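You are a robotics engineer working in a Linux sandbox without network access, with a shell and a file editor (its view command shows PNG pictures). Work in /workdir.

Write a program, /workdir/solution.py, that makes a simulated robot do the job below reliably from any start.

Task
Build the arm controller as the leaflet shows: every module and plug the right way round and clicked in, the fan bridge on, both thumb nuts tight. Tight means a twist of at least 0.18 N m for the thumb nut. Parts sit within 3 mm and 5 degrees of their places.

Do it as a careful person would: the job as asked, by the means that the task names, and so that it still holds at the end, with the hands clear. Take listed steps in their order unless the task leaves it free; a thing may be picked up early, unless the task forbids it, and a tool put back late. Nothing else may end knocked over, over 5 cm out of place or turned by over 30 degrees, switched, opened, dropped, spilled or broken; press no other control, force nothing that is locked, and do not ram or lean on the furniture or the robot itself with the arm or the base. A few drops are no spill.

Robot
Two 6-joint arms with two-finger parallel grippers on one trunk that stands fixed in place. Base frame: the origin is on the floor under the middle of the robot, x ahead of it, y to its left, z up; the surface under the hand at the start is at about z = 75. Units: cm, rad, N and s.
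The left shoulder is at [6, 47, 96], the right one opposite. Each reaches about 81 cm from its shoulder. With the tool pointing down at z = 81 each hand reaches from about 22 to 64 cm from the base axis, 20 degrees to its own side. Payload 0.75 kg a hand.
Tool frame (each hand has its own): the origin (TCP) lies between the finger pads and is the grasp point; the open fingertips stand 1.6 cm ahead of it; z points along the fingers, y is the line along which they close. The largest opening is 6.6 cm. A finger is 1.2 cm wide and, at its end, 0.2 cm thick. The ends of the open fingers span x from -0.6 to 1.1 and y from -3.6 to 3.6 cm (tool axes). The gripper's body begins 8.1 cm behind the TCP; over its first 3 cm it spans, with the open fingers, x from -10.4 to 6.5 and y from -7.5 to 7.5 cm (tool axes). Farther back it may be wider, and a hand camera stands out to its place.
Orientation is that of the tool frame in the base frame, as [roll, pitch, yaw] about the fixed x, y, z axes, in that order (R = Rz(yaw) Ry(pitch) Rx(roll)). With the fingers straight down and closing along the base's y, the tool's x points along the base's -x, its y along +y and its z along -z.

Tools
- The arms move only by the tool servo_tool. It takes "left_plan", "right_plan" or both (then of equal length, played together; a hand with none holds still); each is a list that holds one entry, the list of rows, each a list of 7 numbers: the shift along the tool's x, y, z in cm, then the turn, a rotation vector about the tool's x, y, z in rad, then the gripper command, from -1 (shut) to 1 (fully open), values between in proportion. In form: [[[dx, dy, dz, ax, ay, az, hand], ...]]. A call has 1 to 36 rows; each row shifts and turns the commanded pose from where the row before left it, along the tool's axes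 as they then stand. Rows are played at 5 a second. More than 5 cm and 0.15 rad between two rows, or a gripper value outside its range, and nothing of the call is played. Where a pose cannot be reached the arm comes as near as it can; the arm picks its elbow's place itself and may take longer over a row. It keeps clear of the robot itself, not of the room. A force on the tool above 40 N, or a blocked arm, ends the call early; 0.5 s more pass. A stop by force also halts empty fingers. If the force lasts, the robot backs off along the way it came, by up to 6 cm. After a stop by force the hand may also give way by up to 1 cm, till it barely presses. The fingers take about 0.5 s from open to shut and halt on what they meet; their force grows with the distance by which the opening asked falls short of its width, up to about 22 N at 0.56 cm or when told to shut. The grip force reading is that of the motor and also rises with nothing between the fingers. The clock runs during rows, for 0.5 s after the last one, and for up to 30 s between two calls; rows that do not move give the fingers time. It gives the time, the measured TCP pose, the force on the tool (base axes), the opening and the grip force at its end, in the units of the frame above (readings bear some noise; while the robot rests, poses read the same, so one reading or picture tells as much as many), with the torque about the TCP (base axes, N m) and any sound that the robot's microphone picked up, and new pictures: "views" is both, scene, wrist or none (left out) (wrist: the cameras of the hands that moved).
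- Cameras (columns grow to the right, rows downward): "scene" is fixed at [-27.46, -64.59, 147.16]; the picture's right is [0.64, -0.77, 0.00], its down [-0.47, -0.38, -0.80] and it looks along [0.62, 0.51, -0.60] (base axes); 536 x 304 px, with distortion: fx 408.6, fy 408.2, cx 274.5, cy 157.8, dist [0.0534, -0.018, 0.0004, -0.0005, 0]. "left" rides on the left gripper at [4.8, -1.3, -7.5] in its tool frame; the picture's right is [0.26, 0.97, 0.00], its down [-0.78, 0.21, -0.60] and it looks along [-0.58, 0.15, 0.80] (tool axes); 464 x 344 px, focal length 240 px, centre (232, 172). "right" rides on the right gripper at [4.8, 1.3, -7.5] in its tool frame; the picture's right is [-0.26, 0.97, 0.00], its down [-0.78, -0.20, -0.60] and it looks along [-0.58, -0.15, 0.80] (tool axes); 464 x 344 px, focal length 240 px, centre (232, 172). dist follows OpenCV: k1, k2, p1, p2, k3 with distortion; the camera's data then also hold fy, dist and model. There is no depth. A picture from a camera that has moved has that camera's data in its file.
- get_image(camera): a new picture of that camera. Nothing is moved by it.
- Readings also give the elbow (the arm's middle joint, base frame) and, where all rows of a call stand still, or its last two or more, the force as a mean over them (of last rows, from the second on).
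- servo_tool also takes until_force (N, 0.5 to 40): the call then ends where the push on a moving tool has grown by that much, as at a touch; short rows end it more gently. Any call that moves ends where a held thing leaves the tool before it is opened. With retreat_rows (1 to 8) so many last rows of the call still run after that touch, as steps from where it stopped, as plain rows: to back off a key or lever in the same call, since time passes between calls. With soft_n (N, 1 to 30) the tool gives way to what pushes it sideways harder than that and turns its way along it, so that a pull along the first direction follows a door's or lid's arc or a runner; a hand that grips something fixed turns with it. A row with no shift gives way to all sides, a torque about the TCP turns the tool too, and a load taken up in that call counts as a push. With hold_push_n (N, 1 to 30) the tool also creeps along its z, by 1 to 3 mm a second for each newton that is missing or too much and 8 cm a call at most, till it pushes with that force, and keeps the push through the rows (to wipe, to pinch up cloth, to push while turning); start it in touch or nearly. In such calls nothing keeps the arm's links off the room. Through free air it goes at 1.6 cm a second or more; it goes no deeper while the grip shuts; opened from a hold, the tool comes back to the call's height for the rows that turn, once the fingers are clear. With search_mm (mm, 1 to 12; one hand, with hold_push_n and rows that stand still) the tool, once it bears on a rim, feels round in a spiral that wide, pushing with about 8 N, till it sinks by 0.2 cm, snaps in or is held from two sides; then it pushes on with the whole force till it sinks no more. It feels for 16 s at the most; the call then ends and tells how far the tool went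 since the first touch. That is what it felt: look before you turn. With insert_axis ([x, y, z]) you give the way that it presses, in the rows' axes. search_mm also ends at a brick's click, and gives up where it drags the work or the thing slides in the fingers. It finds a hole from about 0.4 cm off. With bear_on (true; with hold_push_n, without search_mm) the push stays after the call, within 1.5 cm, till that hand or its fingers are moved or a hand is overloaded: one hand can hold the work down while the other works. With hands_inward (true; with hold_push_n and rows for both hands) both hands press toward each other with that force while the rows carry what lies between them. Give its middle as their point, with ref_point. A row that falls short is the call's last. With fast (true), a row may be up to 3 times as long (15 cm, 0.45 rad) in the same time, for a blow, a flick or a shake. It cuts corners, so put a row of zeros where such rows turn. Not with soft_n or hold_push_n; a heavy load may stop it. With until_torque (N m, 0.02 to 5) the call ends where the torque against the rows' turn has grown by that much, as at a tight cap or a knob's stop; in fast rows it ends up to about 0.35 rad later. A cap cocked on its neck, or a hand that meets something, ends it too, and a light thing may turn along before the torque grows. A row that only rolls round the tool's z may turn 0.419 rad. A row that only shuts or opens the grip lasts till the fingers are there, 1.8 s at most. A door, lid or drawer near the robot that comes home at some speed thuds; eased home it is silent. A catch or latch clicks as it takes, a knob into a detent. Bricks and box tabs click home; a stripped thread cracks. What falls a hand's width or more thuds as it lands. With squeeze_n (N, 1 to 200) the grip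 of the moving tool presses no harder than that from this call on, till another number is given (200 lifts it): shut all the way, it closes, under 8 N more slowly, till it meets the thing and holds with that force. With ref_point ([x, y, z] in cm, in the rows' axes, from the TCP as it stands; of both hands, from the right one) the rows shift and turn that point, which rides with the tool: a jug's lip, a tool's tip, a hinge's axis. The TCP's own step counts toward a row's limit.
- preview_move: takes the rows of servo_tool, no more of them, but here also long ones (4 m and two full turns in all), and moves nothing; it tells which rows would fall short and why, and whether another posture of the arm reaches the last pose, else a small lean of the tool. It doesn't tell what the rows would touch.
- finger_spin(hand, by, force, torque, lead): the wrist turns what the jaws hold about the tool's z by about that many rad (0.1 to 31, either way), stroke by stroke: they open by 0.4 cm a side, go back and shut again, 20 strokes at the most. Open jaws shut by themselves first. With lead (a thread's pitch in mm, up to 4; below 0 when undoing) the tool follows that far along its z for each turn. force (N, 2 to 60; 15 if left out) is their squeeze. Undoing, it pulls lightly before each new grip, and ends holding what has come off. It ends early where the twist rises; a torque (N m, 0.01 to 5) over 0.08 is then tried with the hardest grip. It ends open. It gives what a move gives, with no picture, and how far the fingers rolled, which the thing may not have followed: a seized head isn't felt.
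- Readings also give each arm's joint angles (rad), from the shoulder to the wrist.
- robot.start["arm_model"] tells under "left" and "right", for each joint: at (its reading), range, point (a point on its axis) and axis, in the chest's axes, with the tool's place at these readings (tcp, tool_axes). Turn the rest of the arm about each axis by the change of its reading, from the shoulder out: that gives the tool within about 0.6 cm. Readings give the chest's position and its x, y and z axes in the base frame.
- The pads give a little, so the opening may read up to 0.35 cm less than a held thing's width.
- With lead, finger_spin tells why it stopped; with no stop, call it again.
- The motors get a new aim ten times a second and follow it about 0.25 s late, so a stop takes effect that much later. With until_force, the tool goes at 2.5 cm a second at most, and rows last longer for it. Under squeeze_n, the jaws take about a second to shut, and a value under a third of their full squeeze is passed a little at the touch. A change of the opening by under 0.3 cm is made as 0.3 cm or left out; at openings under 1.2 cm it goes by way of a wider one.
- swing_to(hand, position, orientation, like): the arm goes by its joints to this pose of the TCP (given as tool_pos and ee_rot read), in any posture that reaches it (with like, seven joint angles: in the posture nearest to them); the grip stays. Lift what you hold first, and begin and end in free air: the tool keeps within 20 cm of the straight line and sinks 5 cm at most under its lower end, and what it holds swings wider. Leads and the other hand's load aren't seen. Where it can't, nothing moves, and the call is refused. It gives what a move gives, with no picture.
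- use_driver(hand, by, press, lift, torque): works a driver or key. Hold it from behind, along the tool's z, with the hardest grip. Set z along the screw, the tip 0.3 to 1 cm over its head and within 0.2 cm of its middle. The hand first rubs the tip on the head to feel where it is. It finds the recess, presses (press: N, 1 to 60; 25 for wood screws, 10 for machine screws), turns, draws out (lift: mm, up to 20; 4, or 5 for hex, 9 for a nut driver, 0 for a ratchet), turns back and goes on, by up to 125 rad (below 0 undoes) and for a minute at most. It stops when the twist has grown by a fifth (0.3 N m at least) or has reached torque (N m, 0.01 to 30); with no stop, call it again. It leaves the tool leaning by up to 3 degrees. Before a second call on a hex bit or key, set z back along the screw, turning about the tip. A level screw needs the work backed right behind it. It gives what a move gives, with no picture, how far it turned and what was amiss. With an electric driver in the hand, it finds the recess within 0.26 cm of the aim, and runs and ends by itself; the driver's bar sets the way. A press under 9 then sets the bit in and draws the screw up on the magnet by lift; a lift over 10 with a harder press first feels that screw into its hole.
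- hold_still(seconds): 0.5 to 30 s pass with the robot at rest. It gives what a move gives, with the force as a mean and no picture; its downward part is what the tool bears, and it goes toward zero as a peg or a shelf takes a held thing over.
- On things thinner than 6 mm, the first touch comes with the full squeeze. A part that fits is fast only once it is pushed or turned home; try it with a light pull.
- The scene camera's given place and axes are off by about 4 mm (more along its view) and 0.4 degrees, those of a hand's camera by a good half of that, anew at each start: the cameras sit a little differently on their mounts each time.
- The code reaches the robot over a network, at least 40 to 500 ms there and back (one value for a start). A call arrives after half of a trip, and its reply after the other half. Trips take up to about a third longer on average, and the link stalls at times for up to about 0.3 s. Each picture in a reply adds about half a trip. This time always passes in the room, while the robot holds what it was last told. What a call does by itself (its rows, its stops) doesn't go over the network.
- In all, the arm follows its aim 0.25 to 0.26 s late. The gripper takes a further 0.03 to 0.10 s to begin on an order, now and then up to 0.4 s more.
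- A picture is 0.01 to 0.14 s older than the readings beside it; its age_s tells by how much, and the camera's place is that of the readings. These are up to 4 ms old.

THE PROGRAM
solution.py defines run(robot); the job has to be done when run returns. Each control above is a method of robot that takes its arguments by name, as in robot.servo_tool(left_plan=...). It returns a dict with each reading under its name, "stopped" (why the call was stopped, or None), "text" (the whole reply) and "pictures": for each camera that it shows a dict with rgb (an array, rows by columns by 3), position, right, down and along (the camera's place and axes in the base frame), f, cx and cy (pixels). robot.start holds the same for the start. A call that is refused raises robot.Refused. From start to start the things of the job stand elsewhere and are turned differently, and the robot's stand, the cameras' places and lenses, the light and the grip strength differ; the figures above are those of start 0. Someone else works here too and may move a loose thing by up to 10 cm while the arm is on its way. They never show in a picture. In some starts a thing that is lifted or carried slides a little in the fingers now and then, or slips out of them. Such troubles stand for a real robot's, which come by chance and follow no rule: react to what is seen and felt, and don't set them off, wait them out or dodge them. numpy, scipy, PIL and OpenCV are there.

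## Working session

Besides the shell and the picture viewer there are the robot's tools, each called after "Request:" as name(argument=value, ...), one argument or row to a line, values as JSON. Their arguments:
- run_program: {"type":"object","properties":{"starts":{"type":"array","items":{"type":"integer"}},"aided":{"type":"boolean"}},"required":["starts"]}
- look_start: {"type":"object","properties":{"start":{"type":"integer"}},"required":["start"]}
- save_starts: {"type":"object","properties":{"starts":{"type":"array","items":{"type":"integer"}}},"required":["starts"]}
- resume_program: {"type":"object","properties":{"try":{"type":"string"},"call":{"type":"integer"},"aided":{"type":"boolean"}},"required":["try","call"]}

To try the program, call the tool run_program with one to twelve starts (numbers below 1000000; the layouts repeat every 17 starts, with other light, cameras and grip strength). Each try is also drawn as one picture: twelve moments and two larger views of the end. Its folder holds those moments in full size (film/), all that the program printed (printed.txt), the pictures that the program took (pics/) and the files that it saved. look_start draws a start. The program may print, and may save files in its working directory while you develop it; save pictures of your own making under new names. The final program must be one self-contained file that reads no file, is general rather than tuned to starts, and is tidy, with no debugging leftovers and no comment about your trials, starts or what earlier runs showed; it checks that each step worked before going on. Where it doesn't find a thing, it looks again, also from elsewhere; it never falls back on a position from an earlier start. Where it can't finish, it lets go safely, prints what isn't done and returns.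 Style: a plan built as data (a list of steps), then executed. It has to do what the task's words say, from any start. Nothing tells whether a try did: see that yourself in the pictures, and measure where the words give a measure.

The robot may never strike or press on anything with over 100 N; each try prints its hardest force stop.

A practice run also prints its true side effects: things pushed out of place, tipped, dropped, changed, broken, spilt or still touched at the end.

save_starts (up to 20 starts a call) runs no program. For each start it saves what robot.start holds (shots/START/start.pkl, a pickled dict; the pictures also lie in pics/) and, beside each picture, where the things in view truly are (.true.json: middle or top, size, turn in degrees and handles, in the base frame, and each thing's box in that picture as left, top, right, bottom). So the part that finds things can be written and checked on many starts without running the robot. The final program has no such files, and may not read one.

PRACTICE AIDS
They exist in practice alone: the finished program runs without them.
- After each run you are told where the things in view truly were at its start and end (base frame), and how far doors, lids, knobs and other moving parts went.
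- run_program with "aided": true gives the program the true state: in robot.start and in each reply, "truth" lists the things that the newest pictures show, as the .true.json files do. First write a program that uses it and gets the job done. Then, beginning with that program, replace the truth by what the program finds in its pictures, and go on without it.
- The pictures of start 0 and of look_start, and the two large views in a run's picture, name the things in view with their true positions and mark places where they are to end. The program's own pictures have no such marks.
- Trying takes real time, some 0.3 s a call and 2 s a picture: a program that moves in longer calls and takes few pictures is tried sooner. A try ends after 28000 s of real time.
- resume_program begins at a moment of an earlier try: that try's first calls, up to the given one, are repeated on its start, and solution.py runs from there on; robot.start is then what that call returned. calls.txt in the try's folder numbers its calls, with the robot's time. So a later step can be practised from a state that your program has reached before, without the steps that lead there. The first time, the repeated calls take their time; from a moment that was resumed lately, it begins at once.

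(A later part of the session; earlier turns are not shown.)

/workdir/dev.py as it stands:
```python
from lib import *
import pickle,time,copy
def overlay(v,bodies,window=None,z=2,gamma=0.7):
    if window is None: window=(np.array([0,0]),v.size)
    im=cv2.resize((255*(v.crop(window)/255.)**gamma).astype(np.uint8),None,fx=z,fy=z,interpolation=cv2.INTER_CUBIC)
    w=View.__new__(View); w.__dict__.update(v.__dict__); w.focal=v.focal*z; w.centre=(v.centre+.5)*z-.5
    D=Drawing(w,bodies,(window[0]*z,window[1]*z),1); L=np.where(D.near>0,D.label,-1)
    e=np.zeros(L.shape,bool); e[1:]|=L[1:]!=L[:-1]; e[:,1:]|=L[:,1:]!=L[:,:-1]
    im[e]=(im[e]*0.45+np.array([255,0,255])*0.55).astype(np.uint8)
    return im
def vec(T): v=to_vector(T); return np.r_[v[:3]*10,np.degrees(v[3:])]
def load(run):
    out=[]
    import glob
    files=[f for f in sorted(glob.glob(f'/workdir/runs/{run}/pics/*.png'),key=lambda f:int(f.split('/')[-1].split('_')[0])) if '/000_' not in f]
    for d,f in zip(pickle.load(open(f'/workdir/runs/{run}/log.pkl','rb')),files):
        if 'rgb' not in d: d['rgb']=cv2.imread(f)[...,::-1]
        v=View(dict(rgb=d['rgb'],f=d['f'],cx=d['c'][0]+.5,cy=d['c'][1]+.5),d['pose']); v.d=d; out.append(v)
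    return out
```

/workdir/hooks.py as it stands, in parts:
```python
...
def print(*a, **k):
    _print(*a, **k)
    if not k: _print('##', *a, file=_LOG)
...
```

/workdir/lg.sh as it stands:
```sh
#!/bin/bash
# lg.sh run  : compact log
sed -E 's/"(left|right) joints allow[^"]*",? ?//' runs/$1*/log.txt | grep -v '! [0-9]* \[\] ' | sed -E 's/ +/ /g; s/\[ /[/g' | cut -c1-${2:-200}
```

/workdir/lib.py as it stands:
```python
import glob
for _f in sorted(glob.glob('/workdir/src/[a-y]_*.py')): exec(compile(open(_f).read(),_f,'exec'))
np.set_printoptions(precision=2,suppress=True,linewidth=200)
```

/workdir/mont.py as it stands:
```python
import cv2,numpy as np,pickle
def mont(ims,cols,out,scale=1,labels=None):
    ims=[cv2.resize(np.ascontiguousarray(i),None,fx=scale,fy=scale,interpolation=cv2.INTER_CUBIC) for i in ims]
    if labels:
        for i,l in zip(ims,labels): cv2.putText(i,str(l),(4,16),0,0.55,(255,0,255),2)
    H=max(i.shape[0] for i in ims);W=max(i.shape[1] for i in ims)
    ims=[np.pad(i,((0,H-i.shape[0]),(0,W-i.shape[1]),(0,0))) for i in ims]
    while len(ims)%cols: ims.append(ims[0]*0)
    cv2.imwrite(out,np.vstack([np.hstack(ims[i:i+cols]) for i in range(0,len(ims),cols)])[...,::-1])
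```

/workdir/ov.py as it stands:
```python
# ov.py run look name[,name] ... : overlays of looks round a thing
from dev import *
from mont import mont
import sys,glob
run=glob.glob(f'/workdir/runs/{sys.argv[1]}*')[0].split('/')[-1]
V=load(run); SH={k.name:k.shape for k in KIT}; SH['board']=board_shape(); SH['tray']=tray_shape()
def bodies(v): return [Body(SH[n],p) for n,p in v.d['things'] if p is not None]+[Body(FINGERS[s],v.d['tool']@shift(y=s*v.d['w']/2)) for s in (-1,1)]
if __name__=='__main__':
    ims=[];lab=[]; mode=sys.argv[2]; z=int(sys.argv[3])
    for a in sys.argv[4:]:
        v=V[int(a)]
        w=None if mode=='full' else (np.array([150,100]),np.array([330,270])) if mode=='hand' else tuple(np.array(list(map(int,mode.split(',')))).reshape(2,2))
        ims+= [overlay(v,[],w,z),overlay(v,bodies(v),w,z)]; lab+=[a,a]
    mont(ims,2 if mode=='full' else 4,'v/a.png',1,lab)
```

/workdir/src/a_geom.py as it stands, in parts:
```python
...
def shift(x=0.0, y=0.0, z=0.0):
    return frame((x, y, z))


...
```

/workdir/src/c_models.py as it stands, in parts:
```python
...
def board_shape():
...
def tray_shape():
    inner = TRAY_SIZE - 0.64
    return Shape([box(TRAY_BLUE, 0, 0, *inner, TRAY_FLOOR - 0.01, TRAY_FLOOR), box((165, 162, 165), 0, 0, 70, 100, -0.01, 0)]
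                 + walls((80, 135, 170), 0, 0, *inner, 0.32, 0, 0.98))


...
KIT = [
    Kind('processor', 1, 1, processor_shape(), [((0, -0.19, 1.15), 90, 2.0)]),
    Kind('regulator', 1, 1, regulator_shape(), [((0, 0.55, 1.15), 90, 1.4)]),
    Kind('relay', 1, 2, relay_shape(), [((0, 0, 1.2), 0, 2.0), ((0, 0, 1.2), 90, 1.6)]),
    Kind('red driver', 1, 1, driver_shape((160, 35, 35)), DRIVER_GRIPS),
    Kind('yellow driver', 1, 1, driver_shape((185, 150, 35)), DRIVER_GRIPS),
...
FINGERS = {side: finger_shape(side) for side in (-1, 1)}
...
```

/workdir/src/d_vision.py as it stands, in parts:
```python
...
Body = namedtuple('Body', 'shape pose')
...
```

Request:
run_program(
  starts=[0,1,3,5,7,9,10,12],
)

```text
start 0: the program ran to its end; ended at 1626 s after 955 calls; force stops 0; side effects: none; picture: runs/028_start0/film.png
truly, at the start (base frame, cm): fan bridge middle [48.2, 5.0, 76.2], turned -90.0 degrees; processor module middle [46.5, 23.0, 76.3], turned -90.0 degrees; regulator module middle [47.5, -9.0, 76.4], turned -90.0 degrees; relay middle [47.5, -16.0, 76.6], turned -90.0 degrees; driver module middle [40.0, 18.5, 76.5], turned -90.0 degrees; driver module middle [40.0, 25.5, 76.5], turned -90.0 degrees; driver module middle [33.5, 18.5, 76.5], turned -90.0 degrees; terminal plug middle [33.0, -8.5, 76.5], turned -90.0 degrees; terminal plug middle [33.0, -15.5, 76.5], turned -90.0 degrees; thumb nut middle [40.2, -8.5, 76.1], turned -90.0 degrees; thumb nut middle [40.2, -15.5, 76.1], turned -90.0 degrees; controller board middle [37.7, 5.0, 78.4], turned -90.0 degrees; antistatic work tray middle [40.5, 5.0, 75.5], turned -90.0 degrees; barrel power plug middle [62.0, 4.7, 76.1], turned -124.0 degrees; motor power cord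 middle [61.3, 24.2, 75.8]; barrel power jack middle [64.6, 2.9, 76.0], turned -124.0 degrees
truly, at the end (base frame, cm): fan bridge middle [38.4, 5.1, 80.8], turned -90.0 degrees; processor module middle [40.2, 8.6, 78.1], turned -90.0 degrees; driver module middle [35.1, 10.4, 78.2], turned -90.0 degrees; driver module middle [35.1, 6.7, 78.2], turned -90.0 degrees; driver module middle [35.2, 3.0, 78.2], turned -89.0 degrees; terminal plug middle [36.9, -0.6, 78.2], turned -89.0 degrees; terminal plug middle [33.4, -1.2, 78.2], turned -90.0 degrees; thumb nut middle [38.4, 12.8, 81.1], turned -5.0 degrees; thumb nut middle [38.5, -2.8, 81.1], turned -12.0 degrees; controller leaflet middle [44.8, -45.0, 88.3], turned -100.0 degrees; motor power cord middle [61.3, 24.2, 75.8]; motor power adapter middle [69.7, 44.4, 79.9], turned -90.0 degrees; ball tray middle [66.0, -49.0, 76.4], turned -90.0 degrees
truly, parts that move: bench power switch turns from -10 (shut) to 10 (open) degrees: 10 at the start, 10 to 10 on the way, 10 at the end
setback: the regulator slipped out of the fingers
setback: the red driver no longer lies as it did
the controller is built
cpu 76 looks 93

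start 1: the program ran to its end; ended at 1739 s after 1116 calls; force stops 0; side effects: none; picture: runs/028_start1/film.png
truly, at the start (base frame, cm): fan bridge middle [53.2, 10.0, 76.2], turned -90.0 degrees; processor module middle [51.5, 28.0, 76.3], turned -90.0 degrees; regulator module middle [52.5, -4.0, 76.4], turned -90.0 degrees; relay middle [52.5, -11.0, 76.6], turned -90.0 degrees; driver module middle [45.0, 23.5, 76.5], turned -90.0 degrees; driver module middle [45.0, 30.5, 76.5], turned -90.0 degrees; driver module middle [38.5, 23.5, 76.5], turned -90.0 degrees; terminal plug middle [38.0, -3.5, 76.5], turned -90.0 degrees; terminal plug middle [38.0, -10.5, 76.5], turned -90.0 degrees; thumb nut middle [45.2, -3.5, 76.1], turned -90.0 degrees; thumb nut middle [45.2, -10.5, 76.1], turned -90.0 degrees; controller board middle [42.7, 10.0, 78.4], turned -90.0 degrees; antistatic work tray middle [45.5, 10.0, 75.5], turned -90.0 degrees; motor power cord middle [66.3, 29.2, 75.8]; barrel power plug middle [67.0, 9.7, 76.1], turned -124.0 degrees; barrel power jack middle [69.6, 7.9, 76.0], turned -124.0 degrees
truly, at the end (base frame, cm): fan bridge middle [43.0, 10.0, 80.8], turned -92.0 degrees; processor module middle [44.9, 13.4, 78.1], turned -92.0 degrees; relay middle [45.5, 3.2, 78.3], turned -92.0 degrees; driver module middle [39.8, 15.4, 78.2], turned -92.0 degrees; driver module middle [39.7, 11.7, 78.2], turned -92.0 degrees; driver module middle [39.6, 8.0, 78.2], turned -92.0 degrees; terminal plug middle [41.2, 4.3, 78.2], turned -93.0 degrees; terminal plug middle [37.7, 3.8, 78.2], turned -94.0 degrees; thumb nut middle [43.2, 17.7, 81.1], turned -76.0 degrees; thumb nut middle [42.7, 2.0, 81.3], turned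 18.0 degrees; controller leaflet middle [50.0, -41.8, 88.3], turned -93.0 degrees; controller board middle [42.2, 9.9, 78.4], turned -92.0 degrees; motor power cord middle [66.3, 29.2, 75.8]; antistatic work tray middle [45.5, 10.0, 75.5], turned -90.0 degrees; bench power switch middle [67.5, 50.0, 78.1], turned to 10.0 degrees (shut -10.0, open 10.0); table tennis ball middle [71.5, -39.5, 77.4], turned -90.0 degrees
truly, parts that move: bench power switch turns from -10 (shut) to 10 (open) degrees: 10 at the start, 10 to 10 on the way, 10 at the end
setback: the relay no longer lies as it did
setback: the thumb nut is not to be seen in its place
setback: no thumb nut is to be found within reach
setback: no thumb nut is to be found within reach
setback: no thumb nut is to be found within reach
not done: the second thumb nut
cpu 208 looks 139

start 3: the program ran to its end; ended at 1248 s after 913 calls; force stops 0; side effects: none; picture: runs/028_start3/film.png
truly, at the start (base frame, cm): fan bridge middle [43.2, 5.0, 76.2], turned -90.0 degrees; processor module middle [41.5, 23.0, 76.3], turned -90.0 degrees; regulator module middle [42.5, -9.0, 76.4], turned -90.0 degrees; relay middle [42.5, -16.0, 76.6], turned -90.0 degrees; driver module middle [35.0, 18.5, 76.5], turned -90.0 degrees; driver module middle [35.0, 25.5, 76.5], turned -90.0 degrees; driver module middle [28.5, 18.5, 76.5], turned -90.0 degrees; terminal plug middle [28.0, -8.5, 76.5], turned -90.0 degrees; terminal plug middle [28.0, -15.5, 76.5], turned -90.0 degrees; thumb nut middle [35.2, -8.5, 76.1], turned -90.0 degrees; thumb nut middle [35.2, -15.5, 76.1], turned -90.0 degrees; controller leaflet middle [43.9, -44.9, 88.3], turned -99.0 degrees; controller board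 middle [32.7, 5.0, 78.4], turned -90.0 degrees; table tennis ball middle [63.7, -18.0, 81.6], turned -90.0 degrees; antistatic work tray middle [35.5, 5.0, 75.5], turned -90.0 degrees; small plastic cup middle [63.7, -18.0, 77.4], turned -90.0 degrees
truly, at the end (base frame, cm): fan bridge middle [33.6, 5.0, 80.8], turned -89.0 degrees; processor module middle [35.3, 8.7, 78.1], turned -89.0 degrees; driver module middle [30.1, 10.4, 78.2], turned -90.0 degrees; driver module middle [30.2, 6.7, 78.2], turned -89.0 degrees; driver module middle [30.2, 3.0, 78.2], turned -89.0 degrees; terminal plug middle [32.0, -0.6, 78.2], turned -89.0 degrees; terminal plug middle [28.5, -1.2, 78.2], turned -89.0 degrees; thumb nut middle [33.4, 12.9, 81.1], turned 77.0 degrees; thumb nut middle [33.6, -2.8, 81.1], turned -17.0 degrees; controller leaflet middle [43.9, -44.9, 88.3], turned -99.0 degrees; motor power cord middle [56.3, 24.2, 75.8]; table tennis ball middle [63.7, -18.0, 81.6], turned -90.0 degrees; small plastic cup middle [63.7, -18.0, 77.4], turned -90.0 degrees; ball tray middle [61.0, -49.0, 76.4], turned -90.0 degrees; computer power cord middle [73.6, 29.5, 76.2]; small plastic cup middle [72.5, -45.0, 77.2], turned -90.0 degrees
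truly, parts that move: bench power switch turns from -10 (shut) to 10 (open) degrees: 10 at the start, 10 to 10 on the way, 10 at the end
the controller is built
cpu 82 looks 89

start 5: the program ran to its end; ended at 1657 s after 926 calls; force stops 0; side effects: none; picture: runs/028_start5/film.png
truly, at the start (base frame, cm): fan bridge middle [38.2, 10.0, 76.2], turned -90.0 degrees; processor module middle [36.5, 28.0, 76.3], turned -90.0 degrees; regulator module middle [37.5, -4.0, 76.4], turned -90.0 degrees; relay middle [37.5, -11.0, 76.6], turned -90.0 degrees; driver module middle [30.0, 23.5, 76.5], turned -90.0 degrees; driver module middle [30.0, 30.5, 76.5], turned -90.0 degrees; driver module middle [23.5, 23.5, 76.5], turned -90.0 degrees; terminal plug middle [23.0, -3.5, 76.5], turned -90.0 degrees; terminal plug middle [23.0, -10.5, 76.5], turned -90.0 degrees; thumb nut middle [30.2, -3.5, 76.1], turned -90.0 degrees; thumb nut middle [30.2, -10.5, 76.1], turned -90.0 degrees; controller board middle [27.7, 10.0, 78.4], turned -90.0 degrees; antistatic work tray middle [30.5, 10.0, 75.5], turned -90.0 degrees; table tennis ball middle [58.7, -13.0, 81.6], turned -90.0 degrees; taped wire joint middle [54.1, 4.6, 75.5], turned -104.0 degrees; small plastic cup middle [58.7, -13.0, 77.4], turned -90.0 degrees
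truly, at the end (base frame, cm): fan bridge middle [28.6, 9.9, 80.8], turned -90.0 degrees; processor module middle [30.4, 13.6, 78.1], turned -90.0 degrees; regulator module middle [30.4, 7.8, 78.1], turned -91.0 degrees; relay middle [31.4, 3.4, 78.3], turned -89.0 degrees; driver module middle [25.3, 15.4, 78.2], turned -90.0 degrees; driver module middle [25.3, 11.7, 78.2], turned -90.0 degrees; driver module middle [25.3, 8.0, 78.2], turned -90.0 degrees; terminal plug middle [27.0, 4.4, 78.2], turned -90.0 degrees; terminal plug middle [23.5, 3.7, 78.2], turned -90.0 degrees; thumb nut middle [28.6, 17.8, 81.6], turned -72.0 degrees; thumb nut middle [40.2, 21.3, 76.6], turned -118.0 degrees; controller leaflet middle [37.6, -39.3, 88.3], turned -98.0 degrees; motor power cord middle [51.3, 29.2, 75.8]; table tennis ball middle [56.5, -39.5, 77.4], turned -90.0 degrees; table tennis ball middle [58.7, -13.0, 81.6], turned -90.0 degrees; table tennis ball middle [54.8, -48.0, 77.4], turned -90.0 degrees
setback: the relay does not go in
setback: the thumb nut is not to be seen in its place
setback: the thumb nut slipped out of the fingers
setback: the thumb nut no longer lies as it did
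setback: the thumb nut no longer lies as it did
not done: the first thumb nut, the second thumb nut
cpu 310 looks 144

start 7: the program ran to its end; ended at 1239 s after 824 calls; force stops 0; side effects: none; picture: runs/028_start7/film.png
truly, at the start (base frame, cm): fan bridge middle [43.2, 15.0, 76.2], turned -90.0 degrees; processor module middle [41.5, 33.0, 76.3], turned -90.0 degrees; regulator module middle [42.5, 1.0, 76.4], turned -90.0 degrees; relay middle [42.5, -6.0, 76.6], turned -90.0 degrees; driver module middle [35.0, 28.5, 76.5], turned -90.0 degrees; driver module middle [35.0, 35.5, 76.5], turned -90.0 degrees; driver module middle [28.5, 28.5, 76.5], turned -90.0 degrees; terminal plug middle [28.0, 1.5, 76.5], turned -90.0 degrees; terminal plug middle [28.0, -5.5, 76.5], turned -90.0 degrees; thumb nut middle [35.2, 1.5, 76.1], turned -90.0 degrees; thumb nut middle [35.2, -5.5, 76.1], turned -90.0 degrees; controller board middle [32.7, 15.0, 78.4], turned -90.0 degrees; antistatic work tray middle [35.5, 15.0, 75.5], turned -90.0 degrees; controller leaflet middle [43.4, -34.2, 88.3], turned -102.0 degrees; table tennis ball middle [63.7, -8.0, 81.6], turned -90.0 degrees; small plastic cup middle [63.7, -8.0, 77.4], turned -90.0 degrees
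truly, at the end (base frame, cm): fan bridge middle [33.3, 15.0, 80.8], turned -90.0 degrees; processor module middle [35.1, 18.6, 78.1], turned -91.0 degrees; regulator module middle [35.1, 12.8, 78.1], turned -91.0 degrees; relay middle [36.2, 8.4, 78.3], turned -92.0 degrees; driver module middle [30.0, 20.4, 78.2], turned -91.0 degrees; driver module middle [30.0, 16.7, 78.2], turned -90.0 degrees; driver module middle [30.0, 13.0, 78.2], turned -91.0 degrees; terminal plug middle [31.8, 9.4, 78.2], turned -91.0 degrees; terminal plug middle [28.3, 8.8, 78.2], turned -91.0 degrees; thumb nut middle [33.3, 22.9, 81.1], turned -104.0 degrees; thumb nut middle [33.4, 7.2, 81.1], turned 175.0 degrees; controller leaflet middle [43.4, -34.2, 88.3], turned -102.0 degrees; motor power cord middle [56.3, 34.2, 75.8]; ball tray middle [61.0, -39.0, 76.4], turned -90.0 degrees; controller board middle [32.5, 15.0, 78.4], turned -90.0 degrees; antistatic work tray middle [35.5, 15.0, 75.5], turned -90.0 degrees
truly, parts that move: bench power switch turns from -10 (shut) to 10 (open) degrees: 10 at the start, 10 to 10 on the way, 10 at the end
the controller is built
cpu 77 looks 81

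start 9: the program ran to its end; ended at 1244 s after 917 calls; force stops 0; side effects: none; picture: runs/028_start9/film.png
truly, at the start (base frame, cm): fan bridge middle [43.2, 10.0, 76.2], turned -90.0 degrees; processor module middle [41.5, 28.0, 76.3], turned -90.0 degrees; regulator module middle [42.5, -4.0, 76.4], turned -90.0 degrees; relay middle [42.5, -11.0, 76.6], turned -90.0 degrees; driver module middle [35.0, 23.5, 76.5], turned -90.0 degrees; driver module middle [35.0, 30.5, 76.5], turned -90.0 degrees; driver module middle [28.5, 23.5, 76.5], turned -90.0 degrees; terminal plug middle [28.0, -3.5, 76.5], turned -90.0 degrees; terminal plug middle [28.0, -10.5, 76.5], turned -90.0 degrees; thumb nut middle [35.2, -3.5, 76.1], turned -90.0 degrees; thumb nut middle [35.2, -10.5, 76.1], turned -90.0 degrees; controller board middle [32.7, 10.0, 78.4], turned -90.0 degrees; antistatic work tray middle [35.5, 10.0, 75.5], turned -90.0 degrees; table tennis ball middle [63.7, -13.0, 81.6], turned -90.0 degrees; controller leaflet middle [43.4, -39.2, 88.3], turned -102.0 degrees; motor power cord middle [56.3, 29.2, 75.8]
truly, at the end (base frame, cm): fan bridge middle [33.3, 9.8, 80.8], turned -91.0 degrees; processor module middle [35.1, 13.4, 78.1], turned -92.0 degrees; driver module middle [30.1, 15.3, 78.2], turned -91.0 degrees; driver module middle [30.0, 11.6, 78.2], turned -91.0 degrees; driver module middle [29.9, 7.9, 78.2], turned -91.0 degrees; terminal plug middle [31.6, 4.3, 78.2], turned -91.0 degrees; terminal plug middle [28.0, 3.8, 78.2], turned -91.0 degrees; thumb nut middle [33.4, 17.7, 81.1], turned 58.0 degrees; thumb nut middle [33.1, 2.0, 81.1], turned 28.0 degrees; controller leaflet middle [43.4, -39.2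, 88.3], turned -102.0 degrees; motor power cord middle [56.3, 29.2, 75.8]; bench power switch middle [57.5, 50.0, 78.1], turned to 10.0 degrees (shut -10.0, open 10.0); motor power adapter middle [64.7, 49.4, 79.9], turned -90.0 degrees; ball tray middle [61.0, -44.0, 76.4], turned -90.0 degrees; table tennis ball middle [63.7, -13.0, 81.6], turned -90.0 degrees; controller board middle [32.5, 9.9, 78.4], turned -91.0 degrees
truly, parts that move: bench power switch turns from -10 (shut) to 10 (open) degrees: 10 at the start, 10 to 10 on the way, 10 at the end
setback: the regulator no longer lies as it did
setback: the relay no longer lies as it did
the controller is built
cpu 82 looks 89

start 10: the program ran to its end; ended at 1663 s after 948 calls; force stops 1, the hardest at 40 N; side effects: none; picture: runs/028_start10/film.png
truly, at the start (base frame, cm): fan bridge middle [43.2, 20.0, 76.2], turned -90.0 degrees; processor module middle [41.5, 38.0, 76.3], turned -90.0 degrees; regulator module middle [42.5, 6.0, 76.4], turned -90.0 degrees; relay middle [42.5, -1.0, 76.6], turned -90.0 degrees; driver module middle [35.0, 33.5, 76.5], turned -90.0 degrees; driver module middle [35.0, 40.5, 76.5], turned -90.0 degrees; thumb nut middle [35.2, 6.5, 76.1], turned -90.0 degrees; thumb nut middle [35.2, -0.5, 76.1], turned -90.0 degrees; controller board middle [32.7, 20.0, 78.4], turned -90.0 degrees; antistatic work tray middle [35.5, 20.0, 75.5], turned -90.0 degrees; controller leaflet middle [43.5, -29.2, 88.3], turned -102.0 degrees; motor power cord middle [56.3, 39.2, 75.8]; table tennis ball middle [63.7, -3.0, 81.6], turned -90.0 degrees; small plastic cup middle [63.7, -3.0, 77.4], turned -90.0 degrees; yellow link wire middle [63.1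, 5.6, 75.5]; white return wire middle [63.8, 7.8, 75.4]
truly, at the end (base frame, cm): fan bridge middle [33.7, 19.9, 80.8], turned -90.0 degrees; processor module middle [35.4, 23.5, 78.1], turned -90.0 degrees; driver module middle [30.3, 25.3, 78.2], turned -90.0 degrees; driver module middle [30.3, 21.6, 78.2], turned -90.0 degrees; driver module middle [30.3, 17.9, 78.2], turned -89.0 degrees; terminal plug middle [32.0, 14.3, 78.2], turned -90.0 degrees; terminal plug middle [28.5, 13.7, 78.2], turned -90.0 degrees; thumb nut middle [33.6, 27.8, 81.6], turned -178.0 degrees; thumb nut middle [43.1, 36.8, 76.1], turned -76.0 degrees; controller leaflet middle [43.5, -29.2, 88.3], turned -102.0 degrees; motor power cord middle [56.3, 39.2, 75.8]; table tennis ball middle [59.8, -38.0, 77.4], turned -90.0 degrees; controller board middle [32.8, 19.9, 78.4], turned -90.0 degrees; ball tray middle [61.0, -34.0, 76.4], turned -90.0 degrees; antistatic work tray middle [35.6, 20.0, 75.5], turned -90.0 degrees; barrel power jack middle [59.6, 17.9, 76.0], turned -124.0 degrees
truly, parts that move: bench power switch turns from -10 (shut) to 10 (open) degrees: 10 at the start, 10 to 10 on the way, 10 at the end
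setback: the thumb nut is not to be seen in its place
setback: the thumb nut does not go in
setback: the left arm was stopped: stopped in row 3 (left hand): the force on the tool passed its limit at 40 N (the readings are from after the stop); the commanded pose is now the measured one
setback: the thumb nut does not go in
not done: the first thumb nut, the second thumb nut
cpu 394 looks 142

start 12: the program ran to its end; ended at 1512 s after 934 calls; force stops 0; side effects: none; picture: runs/028_start12/film.png
truly, at the start (base frame, cm): fan bridge middle [53.2, 5.0, 76.2], turned -90.0 degrees; processor module middle [51.5, 23.0, 76.3], turned -90.0 degrees; regulator module middle [52.5, -9.0, 76.4], turned -90.0 degrees; relay middle [52.5, -16.0, 76.6], turned -90.0 degrees; driver module middle [45.0, 18.5, 76.5], turned -90.0 degrees; driver module middle [45.0, 25.5, 76.5], turned -90.0 degrees; driver module middle [38.5, 18.5, 76.5], turned -90.0 degrees; terminal plug middle [38.0, -8.5, 76.5], turned -90.0 degrees; terminal plug middle [38.0, -15.5, 76.5], turned -90.0 degrees; thumb nut middle [45.2, -8.5, 76.1], turned -90.0 degrees; thumb nut middle [45.2, -15.5, 76.1], turned -90.0 degrees; controller board middle [42.7, 5.0, 78.4], turned -90.0 degrees; antistatic work tray middle [45.5, 5.0, 75.5], turned -90.0 degrees; motor power cord middle [66.3, 24.2, 75.8]; barrel power plug middle [67.0, 4.7, 76.1], turned -124.0 degrees; barrel power jack middle [69.6, 2.9, 76.0], turned -124.0 degrees
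truly, at the end (base frame, cm): fan bridge middle [43.4, 4.8, 80.8], turned -90.0 degrees; processor module middle [45.1, 8.5, 78.1], turned -90.0 degrees; regulator module middle [45.1, 2.7, 78.1], turned -89.0 degrees; relay middle [46.1, -1.7, 78.3], turned -91.0 degrees; driver module middle [40.0, 10.3, 78.2], turned -91.0 degrees; driver module middle [40.0, 6.6, 78.2], turned -90.0 degrees; driver module middle [40.0, 2.9, 78.2], turned -90.0 degrees; terminal plug middle [41.7, -0.7, 78.2], turned -90.0 degrees; terminal plug middle [38.2, -1.3, 78.2], turned -89.0 degrees; thumb nut middle [43.3, 12.7, 81.1], turned -62.0 degrees; thumb nut middle [43.3, -2.9, 81.1], turned -8.0 degrees; controller leaflet middle [53.5, -44.2, 88.3], turned -102.0 degrees; motor power cord middle [66.3, 24.2, 75.8]; table tennis ball middle [73.7, -18.0, 81.6], turned -90.0 degrees; controller board middle [42.5, 4.9, 78.4], turned -90.0 degrees; motor power adapter middle [74.7, 44.4, 79.9], turned -90.0 degrees
truly, parts that move: bench power switch turns from -10 (shut) to 10 (open) degrees: 10 at the start, 10 to 10 on the way, 10 at the end
the controller is built
cpu 76 looks 87
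```

```bash
cd /workdir && ./lg.sh 028_start7 170 | sed -n '/== screw_on/,$p' | grep -v 'look .* board' | head -75; for s in 0 1 3 5 7 9 10 12; do echo "-- $s" $(grep -c "pop" runs/028_start$s/log.txt) $(grep -c SLID runs/028_start$s/log.txt) $(grep '^==' runs/028_start$s/log.txt | awk '{print $NF}' | tr '\n' ' '); done
```

```text
== screw_on ('thumb nut', 'first stud') t 683
 route thumb nut 8.1 left spot [32. -1.87] 2.2s
 route thumb nut 0.3 left 0.3s
pick thumb nut left yaw 90 tilt 0.00 at [37.75 2.85 75.48] call 450
 follow thumb nut 0.67 1.00 [-1.7 0. 0.1 0. -0. -2.2]
 follow thumb nut 0.61 1.00 [-0.1 0.1 0.2 0. 0. -0.3]
 ease 7 steps, left -0.10 [-0.4 0.4] F [-2.5 5.3 1.2]
 withdraw 4 steps worst 3.2
 holds w 2.48 [-0. -0.4 1. -0.5 0. 0. ]
 firm 0.65 [-0.2 0.3 -0. 0.1 0. 0.2] loose 0.65 [-0.3 0.3 0.1 0.2 -0.1 0.5] 
 in hand [-0.2 -0.3 1. -0.5 -0.1 -0.2]
 firm 0.66 [-0.1 0.2 -0.1 0.1 -0.1 -0. ] loose 0.66 [-0.2 0.2 -0. 0.2 -0.8 0.1] 
 in hand [-0.2 -0.3 1.1 -0.4 -0.1 0. ]
 ease 6 steps, left 0.05 [-0.1 0.6] F [-4.6 4.1 8.2]
 press 1 steps NO CLICK F [-1.57 0.74 12.95] moved [0. 0.1 -0.1]
 roll -2.31 -> 2.69 T -0.010 F [1.4 -1.3 6.2] w 2.45 moved [-0. -0. -2.2]
 inspect thumb nut 0.53 1.00 [-0. -0.1 1.8 0.1 0.1 0. ]
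 press 4 steps NO CLICK F [0.31 -0.1 13.93] moved [0.2 0.1 -0. ]
 roll -2.71 -> 2.68 T 0.000 F [1.5 -2.1 6.3] w 2.5 moved [-0.4 0.7 -3.2]
 inspect thumb nut 0.59 1.00 [-0. -0.1 2.3 0.1 0.1 0. ]
 roll -2.70 -> 2.68 T 0.050 F [-0.2 0.3 -0.1] w 2.41 moved [1.7 0.9 0.9]
 inspect thumb nut 0.62 1.00 [-0.1 -0.1 -0.8 -0. -0. 0. ]
 roll -2.70 -> 2.68 T 0.020 F [2.8 -1. 0. ] w 2.43 moved [0.4 0.4 0.2]
 inspect thumb nut 0.57 1.00 [-0.1 -0.1 -0.8 -0. 0. -0. ]
 roll -2.70 -> 2.68 T 0.050 F [-0.4 -0.5 0.2] w 2.43 moved [1.2 1. -0.7]
 inspect thumb nut 0.60 1.00 [-0. -0.1 -0.1 0. 0.1 -0. ]
 roll -2.71 -> 2.70 T 0.070 F [3.6 -2.6 -0.4] w 2.45 moved [0.3 0.7 -0.2]
 inspect thumb nut 0.55 1.00 [-0.1 -0.1 -0.6 -0. 0.1 -0. ]
 roll -2.70 -> 2.69 T 0.020 F [1. -1.3 -0.7] w 2.45 moved [-0.2 1.2 -0.2]
 inspect thumb nut 0.54 1.00 [-0.1 -0.1 -0.5 -0. 0. -0. ]
 ! 560 ['stopped in row 10 (left hand): the torque grew by the amount asked; the commanded pose is now the measured one'] F [0. 0.3 1.9] T -0.07
 roll -2.71 -> -1.51 T -0.070 F [0. 0.3 1.9] w 2.43 moved [-1.4 -1.1 0.3]
 inspect thumb nut 0.54 1.00 [-0.1 -0.1 -0.4 0. 0.1 -0. ]
 roll -2.70 -> -2.64 T 0.120 F [-2.6 0.6 0.1] w 2.43 moved [0. -0.4 0.1]
 roll -2.64 -> -2.56 T 0.140 F [-4.2 1.1 0.3] w 2.41 moved [-0. -0.2 -0. ]
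 roll -2.56 -> -2.49 T 0.210 F [-2.1 -0.2 0.1] w 2.41 moved [-0. -0.1 -0.1]
 roll -2.49 -> -2.41 T 0.240 F [-2. 1. 2.5] w 2.41 moved [-0. -0. 0.3]
 roll -2.41 -> -2.33 T 0.300 F [-3.2 -0.3 -0.6] w 2.41 moved [-0.1 -0.1 -0. ]
 withdraw 7 steps worst 2.6
 inspect thumb nut 0.56 1.00 [-0.3 -0.1 0.4 0.1 -0.1 0. ]
== screw_on ('thumb nut', 'second stud') t 940
 route thumb nut 8.3 left spot [32. -1.87] 2.4s
pick thumb nut left yaw 90 tilt 0.12 at [37.96 -4.12 75.44] call 583
 follow thumb nut 0.73 1.00 [-0.9 -0. 0.1 0. 0. -1.9]
 follow thumb nut 0.60 1.00 [-0.1 0.5 0.2 0. -0. -2.3]
 ease 6 steps, left -0.05 [0.1 0.7] F [-4.8 6.9 1.1]
 withdraw 3 steps worst 1.5
 holds w 2.47 [-0. -0.7 0.5 0.1 0. 0. ]
 firm 0.62 [-0.7 0.3 -0.3 0.1 0.1 -0. ] loose 0.69 [-0.4 0.3 -0.8 0.2 2.9 -0.2] 
 in hand [-0.3 -0. 0.7 -0.1 -0.1 0. ]
 ease 6 steps, left 0.06 [1.4 -2.3] F [0.9 0.2 10.3]
 withdraw 9 steps worst 3.6
 route thumb nut 0.8 left 0.3s
pick thumb nut left yaw 90 tilt 0.00 at [32.13 -2.11 75.4 ] call 617
 follow thumb nut 0.67 1.00 [0.5 -0.2 0.1 0. 0. -3.1]
 follow thumb nut 0.60 1.00 [-0.1 0.4 0.3 0. 0. 0.5]
 ease 10 steps, left -0.29 [-1.6 -0. ] F [1.2 -2.2 0.9]
 withdraw 3 steps worst 2.9
 holds w 2.41 [0. 0.1 2.9 -0.4 0. 0. ]
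 firm 0.80 [0. 0.2 -0.2 -0.1 -0.1 0.2] loose 0.81 [0.9 0.2 -1.5 -0.3 1.1 0.4] 
 in hand [-0.2 0.1 3.1 -0.3 0.1 -0.2]
 firm 0.77 [0. 0.2 -0.2 -0. -0.2 0. ] loose 0.78 [1.1 0.1 -1.8 -0.2 1. 0.1] 
 in hand [-0.2 0.1 3.2 -0.2 0. -0. ]
 ease 12 steps, left 0.05 [0.4 0.3] F [-3.3 5.4 7.1]
 press 1 steps NO CLICK F [0.03 -0.9 10.02] moved [0. 0. -0.1]
 roll -0.99 -> 2.69 T 0.010 F [0.5 -2.3 9. ] w 2.41 moved [-0.7 0.9 -0.8]
 inspect thumb nut 0.45 1.00 [-0.1 -0.2 0.7 0. -0. -0. ]
 press 4 steps NO CLICK F [-1.32 0.78 13.77] moved [0.1 -0. -0.3]
 roll -2.70 -> 2.70 T 0.000 F [-0.5 -2.3 8.4] w 2.41 moved [0.3 0.5 -3.6]
 inspect thumb nut 0.50 1.00 [-0.2 -0.1 3. 0.1 -0. -0. ]
 roll -2.70 -> 2.70 T 0.040 F [-2.7 1.4 0.2] w 2.41 moved [-0.2 -0.2 0.4]
 inspect thumb nut 0.52 1.00 [-0.1 -0.1 -0.3 0. 0. -0. ]
 roll -2.69 -> 2.69 T 0.030 F [2.3 -3.3 0.9] w 2.41 moved [0.2 -0.1 -0.4]
 inspect thumb nut 0.45 1.00 [-0.1 -0.1 -0.3 0. -0. -0. ]
 roll -2.70 -> 2.70 T -0.010 F [1.4 -0.8 0.6] w 2.45 moved [0.5 0.2 -0.4]
-- 0 0 0 0 30 126 285 423 522 617 693 781 853 944 1322
-- 1 0 0 0 60 115 260 475 538 595 666 733 805 869 1211
-- 3 0 0 0 45 134 216 321 384 443 511 575 640 715 1017
-- 5 0 2 0 30 127 201 489 558 660 734 819 926 1008
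-- 7 0 0 0 28 123 184 250 321 383 462 557 613 683 940
-- 9 0 1 0 52 107 174 315 381 454 515 602 658 730 972
-- 10 0 5 0 29 137 196 268 327 388 452 523 600 669
-- 12 0 0 0 49 157 243 386 472 538 609 691 764 844 1205
```

```bash
cd /workdir && for s in 0 1 3 5 7 9 10 12; do echo "-- $s"; ./lg.sh 028_start$s/ 170 2>/dev/null >/dev/null; sed -n '/== screw_on/,$p' runs/028_start$s/log.txt | python3 -c "
import sys,re
o=''
for l in sys.stdin:
    l=re.sub(r' +',' ',l).replace('[ ','[')
    m=re.match(r' roll (\S+) -> (\S+) T (\S+)',l)
    if m:
        a,b,t=map(float,m.groups()); o+=(' w%.2f'%t if b-a<.15 else ' R%.1f/%.2f'%(b-a,t))
    m=re.match(r' inspect thumb nut (\S+) \S+ \[(\S+) (\S+) (\S+)',l)
    if m: o+='(%s z%s)'%(m.group(1),m.group(4))
    if l.startswith('=='): o+='\n'
    if l.startswith('##'): o+=' '+l[11:40].strip()+'|'
    m=re.match(r' ease (\d+) steps, left (\S+)',l)
    if m: o+=' e'+m.group(2)
print(o.strip())
"; done
```

```text
-- 0
e-0.07 e0.04 e0.04 e-0.07 R5.0/0.03(0.55 z1.4) R5.4/-0.01(0.54 z1.3) R5.4/0.04(0.54 z0.3) R5.4/0.01(0.59 z-0.1) R5.4/0.07(0.51 z0.1) R5.4/-0.01(0.53 z0.1) R5.4/0.04(0.50 z-0.) R1.8/-0.04(0.50 z-0.) w0.12 w0.20 w0.27(0.62 z0.3)
 e-0.12 e0.14 R4.9/0.05(0.64 z0.5) R5.4/0.01(0.65 z1.4) R5.4/0.06(0.66 z0.3) R5.4/0.04(0.65 z-0.3) R5.4/0.04(0.57 z-0.2) R5.4/0.05(0.58 z-0.4) R5.4/0.05(0.56 z-0.2) R1.0/-0.06(0.56 z-0.1) w0.31(0.67 z0.5) roller is built|
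-- 1
e0.05 e0.01 e-0.45 e0.10 R4.9/0.04(0.50 z1.4) R5.4/0.02(0.56 z2.4) R5.4/0.06(0.59 z0.1) R5.4/0.03(0.52 z-0.2) R5.4/-0.01(0.51 z-0.6) R5.4/0.04(0.50 z-0.9) R5.4/0.07(0.46 z-0.1) R1.3/-0.14(0.51 z0.3) w0.17 w0.10 w0.08 w0.17 w0.21 w0.31(0.51 z0.3)
 e-0.06 e-0.05 e-0.10 e-0.09 R3.6/0.02(0.46 z1.5) R5.4/0.01(0.47 z2.4) R5.4/0.01(0.48 z-0.1) R5.4/0.04(0.51 z-0.8) R5.4/0.06 the thumb nut is not to be s| no thumb nut is to be found| no thumb nut is to be found| no thumb nut is to be found| : the second thumb nut|
-- 3
e0.05 e0.04 e-0.04 e0.06 R5.2/0.04(0.49 z0.5) R5.4/0.04(0.49 z0.4) R5.4/0.06(0.55 z-0.1) R5.4/0.02(0.51 z0.1) R5.4/0.04(0.58 z-0.3) R5.4/0.02(0.49 z-0.2) R5.4/0.05(0.51 z-0.) R0.6/-0.13(0.50 z0.3) w0.21 w0.20 w0.29(0.57 z0.7)
 e0.05 e0.15 R4.8/0.03(0.67 z1.3) R5.4/0.06(0.69 z1.8) R5.4/0.01(0.71 z0.4) R5.4/0.04(0.72 z-0.3) R5.4/0.01(0.63 z-0.7) R5.4/0.06(0.63 z-0.3) R5.4/0.06(0.58 z0.) R1.0/-0.15(0.58 z0.) w0.25 w0.30(0.70 z1.5) roller is built|
-- 5
e-0.23 e0.07 R5.2/0.06 the thumb nut is not to be s| e0.01 e-0.03 e0.07 the thumb nut slipped out of| the thumb nut no longer lies| the thumb nut no longer lies| : the first thumb nut, the se|
-- 7
e-0.10 e0.05 R5.0/-0.01(0.53 z1.8) R5.4/0.00(0.59 z2.3) R5.4/0.05(0.62 z-0.8) R5.4/0.02(0.57 z-0.8) R5.4/0.05(0.60 z-0.1) R5.4/0.07(0.55 z-0.6) R5.4/0.02(0.54 z-0.5) R1.2/-0.07(0.54 z-0.4) w0.12 w0.14 w0.21 w0.24 w0.30(0.56 z0.4)
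 e-0.05 e0.06 e-0.29 e0.05 R3.7/0.01(0.45 z0.7) R5.4/0.00(0.50 z3.) R5.4/0.04(0.52 z-0.3) R5.4/0.03(0.45 z-0.3) R5.4/-0.01(0.46 z-0.3) R5.4/0.05(0.45 z-0.7) R5.4/0.03(0.47 z-0.9) R2.5/-0.16(0.45 z-0.2) w0.24 w0.35(0.60 z0.9) roller is built|
-- 9
e0.04 e0.16 R5.0/0.10(0.58 z0.7) R5.4/-0.02(0.59 z1.3) R5.4/0.01(0.56 z0.6) R5.4/0.02(0.53 z0.1) R5.4/0.02(0.61 z-0.6) R5.4/0.02(0.50 z-0.1) R5.4/0.03(0.46 z0.3) R1.1/-0.18(0.47 z0.2) w0.22 w0.28(0.56 z0.7)
 e-0.10 e0.21 R5.6/0.05(0.70 z0.7) R5.4/0.03(0.68 z1.7) R5.4/0.05(0.67 z0.2) R5.4/0.03(0.71 z-0.2) R5.4/0.01(0.60 z-0.3) R5.4/0.03(0.60 z-0.1) R5.4/0.10(0.57 z-0.) R0.2/0.07(0.62 z-0.) w0.27(0.69 z0.9) roller is built|
-- 10
e-0.02 e0.08 R4.9/0.04 the thumb nut is not to be s| e-0.04 e1.35 e1.35 e1.35 e1.36 e1.35 e1.35 the thumb nut does not go in| e0.02 e0.05 e1.31 e1.63 e1.53 the left arm was stopped: st| e0.62 e-0.02 e1.38 e1.38 e1.37 e1.40 e1.33 e1.42 the thumb nut does not go in| e0.08 : the first thumb nut, the se|
-- 12
e-0.03 e0.05 e-0.30 e-0.02 R5.0/0.00(0.55 z0.9) R5.4/0.05(0.57 z0.9) R5.4/0.05(0.52 z0.1) R5.4/0.03(0.59 z-0.2) R5.4/0.04(0.58 z-0.2) R5.4/0.01(0.54 z-0.1) R5.4/0.05(0.50 z-0.6) R0.7/-0.11(0.49 z-0.1) w0.17 w0.26(0.62 z0.5)
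 e0.00 e0.00 R5.0/0.04(0.65 z1.7) R5.4/0.01(0.71 z0.9) R5.4/0.01(0.65 z-0.1) R5.4/0.06(0.66 z0.1) R5.4/0.03(0.62 z-0.2) R5.4/0.05(0.63 z0.3) R5.4/0.03(0.59 z-1.) R0.9/-0.18(0.61 z-0.4) w0.24 w0.13 w0.14 w0.29(0.70 z0.9) roller is built|
```

```bash
cd /workdir && export OMP_NUM_THREADS=1 && for s in 1 5 10; do grep -n -B4 "is not to be seen" runs/028_start$s/log.txt | sed -E 's/ +/ /g' | cut -c1-160; done; python3 - <<'E'
import re,sys
sys.argv=['ov.py','028_start7']
from dev import *
from mont import mont
SH={k.name:k.shape for k in KIT}; SH['board']=board_shape(); SH['tray']=tray_shape()
ims=[];lab=[]
for s in (1,5,10,7):
    L=open(f'runs/028_start{s}/log.txt').read()
    i=L.find('is not to be seen') if s!=7 else L.rfind('roll -2.70 -> 2.70')
    k=int(re.findall(r'look (\d+)',L[:i])[-1]); V=load(f'028_start{s}'); v=V[k]
    w=(np.array([150,100]),np.array([330,270]))
    b=[Body(SH[n],p) for n,p in v.d['things'] if p is not None]+[Body(FINGERS[s],v.d['tool']@shift(y=s*v.d['w']/2)) for s in (-1,1)]
    ims+=[overlay(v,[],w,2,1.0),overlay(v,b,w,2,1.0)]; lab+=[f'{s}.{k}']*2
mont(ims,4,'v/a.png',1,lab)
E
```

```text
389- look 92 left board 0.67 [ 0.2 2. 1.2 0.2 -0.3 0.5] sd [0.1 0.1 0.2]
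390- inspect thumb nut 0.51 1.00 [-0.3 -0.2 -0.8 -0. -0. -0. ]
391- roll -2.70 -> 2.69 T 0.060 F [ 1.6 -3.1 0.4] w 2.42 moved [-3.8 -1.1 -1. ]
392- look 93 left board 0.64 [-0.3 5.3 0.4 0.3 -0.2 1.7] sd [0.1 0.1 0.1]
393:## setback: the thumb nut is not to be seen in its place
311- ease 5 steps, left 0.07 [-0.3 0.4] F [-0.7 1.7 11.3]
312- press 0 steps NO CLICK F [-0.7 1.7 11.3] moved [0. 0. 0.]
313- roll -2.49 -> 2.69 T 0.060 F [-2.9 1.7 12.5] w 2.45 moved [-2.1 -1.6 -1.6]
314- look 76 left board 0.70 [-0.5 0.2 -0.5 0. 0.1 -0.3] sd [0.1 0.1 0.1]
315:## setback: the thumb nut is not to be seen in its place
237- ease 11 steps, left 0.08 [-0.5 0.4] F [-3.7 3.6 8.5]
238- press 1 steps NO CLICK F [-1.93 1.26 11.27] moved [ 0. -0. -0.1]
239- roll -2.25 -> 2.69 T 0.040 F [ 1.7 -1. 8. ] w 2.43 moved [ 0.9 0.4 -1.4]
240- look 56 left board 0.66 [-0.3 0.4 -0.5 0.1 0.1 -0.1] sd [0.1 0.1 0.1]
241:## setback: the thumb nut is not to be seen in its place
```

View /workdir/v/a.png

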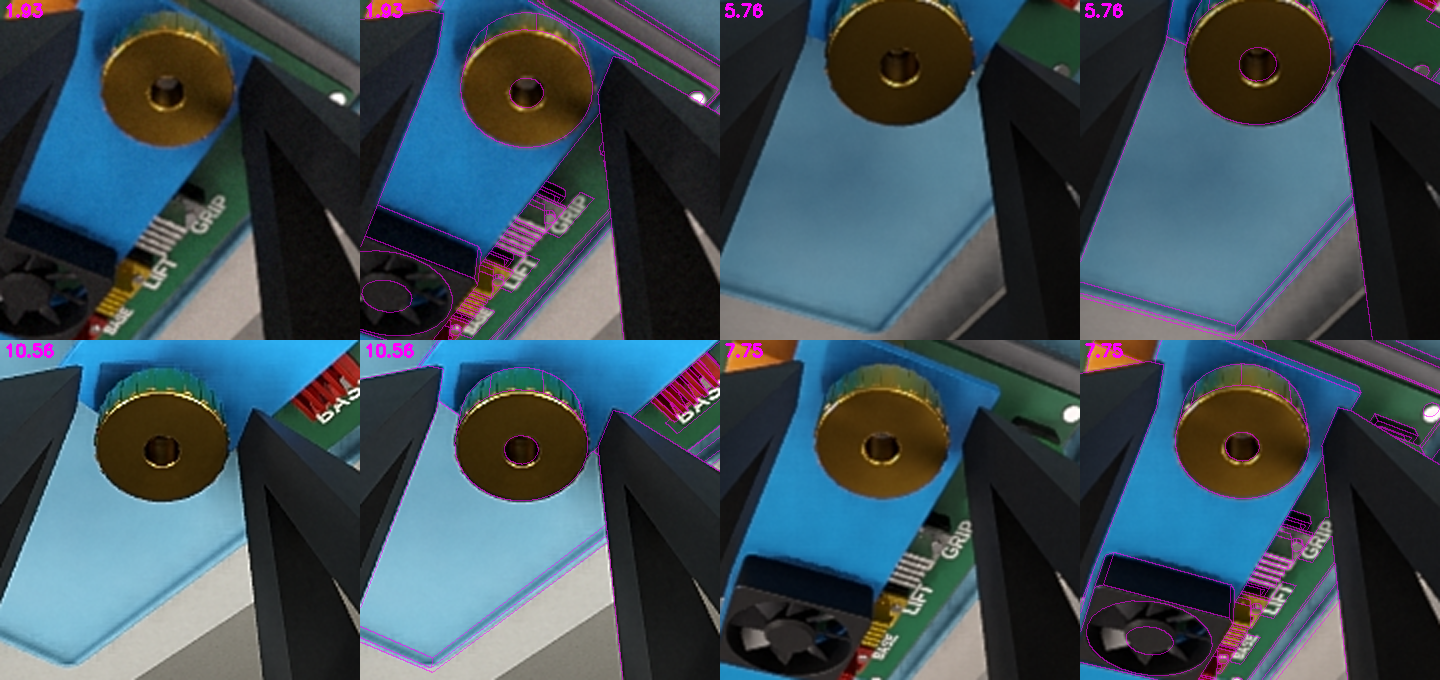

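```bash
cd /workdir && for s in 0 1 9; do echo "-- $s"; ./lg.sh 028_start$s/ 150 2>/dev/null; grep -n -B5 -A6 "no longer lies" runs/028_start$s/log.txt | sed -E 's/ +/ /g; s/\[ /[/g' | cut -c1-130; done; echo; grep -B7 -A5 "slipped" runs/028_start0/log.txt | sed -E 's/ +/ /g; s/\[ /[/g' | cut -c1-200
```

```text
-- 0
120- route red driver 1.2 left 0.1s
121-pick red driver left yaw 0 tilt 0.00 at [40.02 18.45 75.39] call 227
122- look 31 left board 0.73 [0.5 -0.7 1. -0.1 -0.1 -0. ] sd [0.2 0.2 0.3]
123- follow red driver -0.78 0.95 LOST
124- found red driver [97.7 143.1 0. -0. -0. 3. ]
125:## setback: the red driver no longer lies as it did
126- route red driver 0.2 left 0.1s
127-pick red driver left yaw 0 tilt 0.00 at [47.39 19.05 75.4 ] call 236
128- look 32 left board 0.00 [0. 0. 0. 0. 0. 0.] sd [1. 1.2 0.8]
129- follow red driver 0.83 0.95 [-0.3 0.5 0. 0. -0. -0.1]
130- look 33 left board 0.00 [0. 0. 0. 0. 0. 0.] sd [1. 1.2 0.8]
131- follow red driver 0.79 0.93 [0.1 0.1 0. 0. 0. 0. ]
-- 1
105- route relay 3.0 left 0.1s
106-pick relay left yaw 0 tilt -0.24 at [41.95 -1.45 75.4 ] call 185
107- look 27 left board 0.64 [0.5 1.1 -0.3 0.2 0.1 -0.1] sd [0.2 0.1 0.3]
108- follow relay -0.64 1.00 LOST
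109- found relay [-9.5 -203. 0. 0. -0. -0.9]
110:## setback: the relay no longer lies as it did
111- route relay 14.8 right spot [41.83 -1.49] 0.4s
112-pick relay right yaw 180 tilt 0.12 at [42.44 -9.72 75.4 ] call 194
113- look 28 right board 0.37 [1.5 -0.3 -0.4 -0. -0. 0.1] sd [0.6 0.7 0.8]
114- follow relay 0.77 1.00 [1.5 1. 0.1 0. -0. 0. ]
115- look 29 right board 0.07 [0.5 0.3 0.3 -0.1 -0.1 0.1] sd [0.7 0.8 0.7]
116- follow relay 0.75 1.00 [0. -0.2 0.2 0. 0. -0.1]
-- 9
49- route regulator 2.1 left 0.1s
50-pick regulator left yaw 90 tilt 0.24 at [41.8 -4.77 75.4 ] call 54
51- look 13 left board 0.70 [-0.6 -1.5 -0.5 0. -0.1 -0. ] sd [1. 0.4 0.8]
52- follow regulator 0.01 1.00 LOST
53- found regulator [68. -130.5 0. -0. -0. -2.7]
54:## setback: the regulator no longer lies as it did
55- route regulator 1.0 left 0.1s
56-pick regulator left yaw 90 tilt 0.12 at [38.86 -3.85 75.4 ] call 62
57- look 14 left board 0.72 [-1. 0. -0.4 0.1 0.1 -0.1] sd [0.3 0.3 0.5]
58- follow regulator 0.80 1.00 [0.1 -0.1 -0. -0. -0. 0.1]
59- look 15 left board 0.67 [-0.2 -0.1 -0.5 0.1 0. -0.1] sd [0.3 0.2 0.5]
60- follow regulator 0.78 1.00 [-0.1 0.3 -0.1 0. -0. 0.2]
--
79- look 19 right board 0.84 [-9.4 -2.8 5.2 2.5 -0.8 -2.4] sd [0.9 0.9 0.5]
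80- look 20 right board 0.74 [-2.3 0.1 -1.5 -0.1 0.3 0.2] sd [0.3 0.3 0.2]
81- look 21 right board 0.78 [-0.2 -0.6 0. -0.5 -0.2 -0. ] sd [0.5 0.5 0.2]
82- look 22 right board 0.68 [-0.8 -1.4 -0.2 0.1 0. 0. ] sd [1.4 0.7 1.1]
83- follow relay 0.81 1.00 [12.5 8.7 0.2 0. 0. 2.1]
84:## setback: the relay no longer lies as it did
85- route relay 6.7 right spot [30.73 -2.36] 0.5s
86-pick relay right yaw 90 tilt 0.12 at [42.94 -10.94 75.44] call 115
87- look 23 right board 0.49 [-0.2 -0.4 -0.1 0. 0. 0. ] sd [1.5 0.8 1.1]
88- follow relay 0.82 1.00 [0.3 0.5 0.1 0. 0. 0.1]
89- look 24 right board 0.53 [-0.1 -0.2 -0. 0. 0. 0. ] sd [1.5 0.8 1.1]
90- follow relay 0.79 1.00 [0.2 -0.6 0.1 0. -0. 0.1]

 follow regulator 0.65 0.99 [-0.6 -3.7 0.3 0. -0. -0.3]
 look 16 right board 0.77 [1.7 0.4 0.7 0.1 0.1 -0.1] sd [0.8 1. 1. ]
 follow regulator 0.55 0.98 [-0.2 1.6 0.5 0. 0. -1.5]
 ease 9 steps, left 0.05 [0.8 0.4] F [-4.3 -4. 1.9]
 withdraw 5 steps worst 2.1
 holds w 2.10 [0. -0.5 -0.5 -0.1 0. -0. ]
 ! 85 ['stopped in row 4 (right hand): the held thing left the tool; the commanded pose is now the measured one'] F [0.9 0.9 -2. ] T -0.03
## setback: the regulator slipped out of the fingers
 look 17 right board 0.80 [-0. 0.4 -0.4 -0.2 0.1 -0. ] sd [0.6 0.6 0.3]
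 found regulator [97. -141. 0. 0. 0. -3.7]
 route regulator 1.6 right 0.1s
pick regulator right yaw 90 tilt -0.24 at [47.15 -9.28 75.4 ] call 87
 look 18 right board 0.55 [-1. 0.3 -0.6 -0.2 -0.1 0.1] sd [0.7 0.6 0.9]
```

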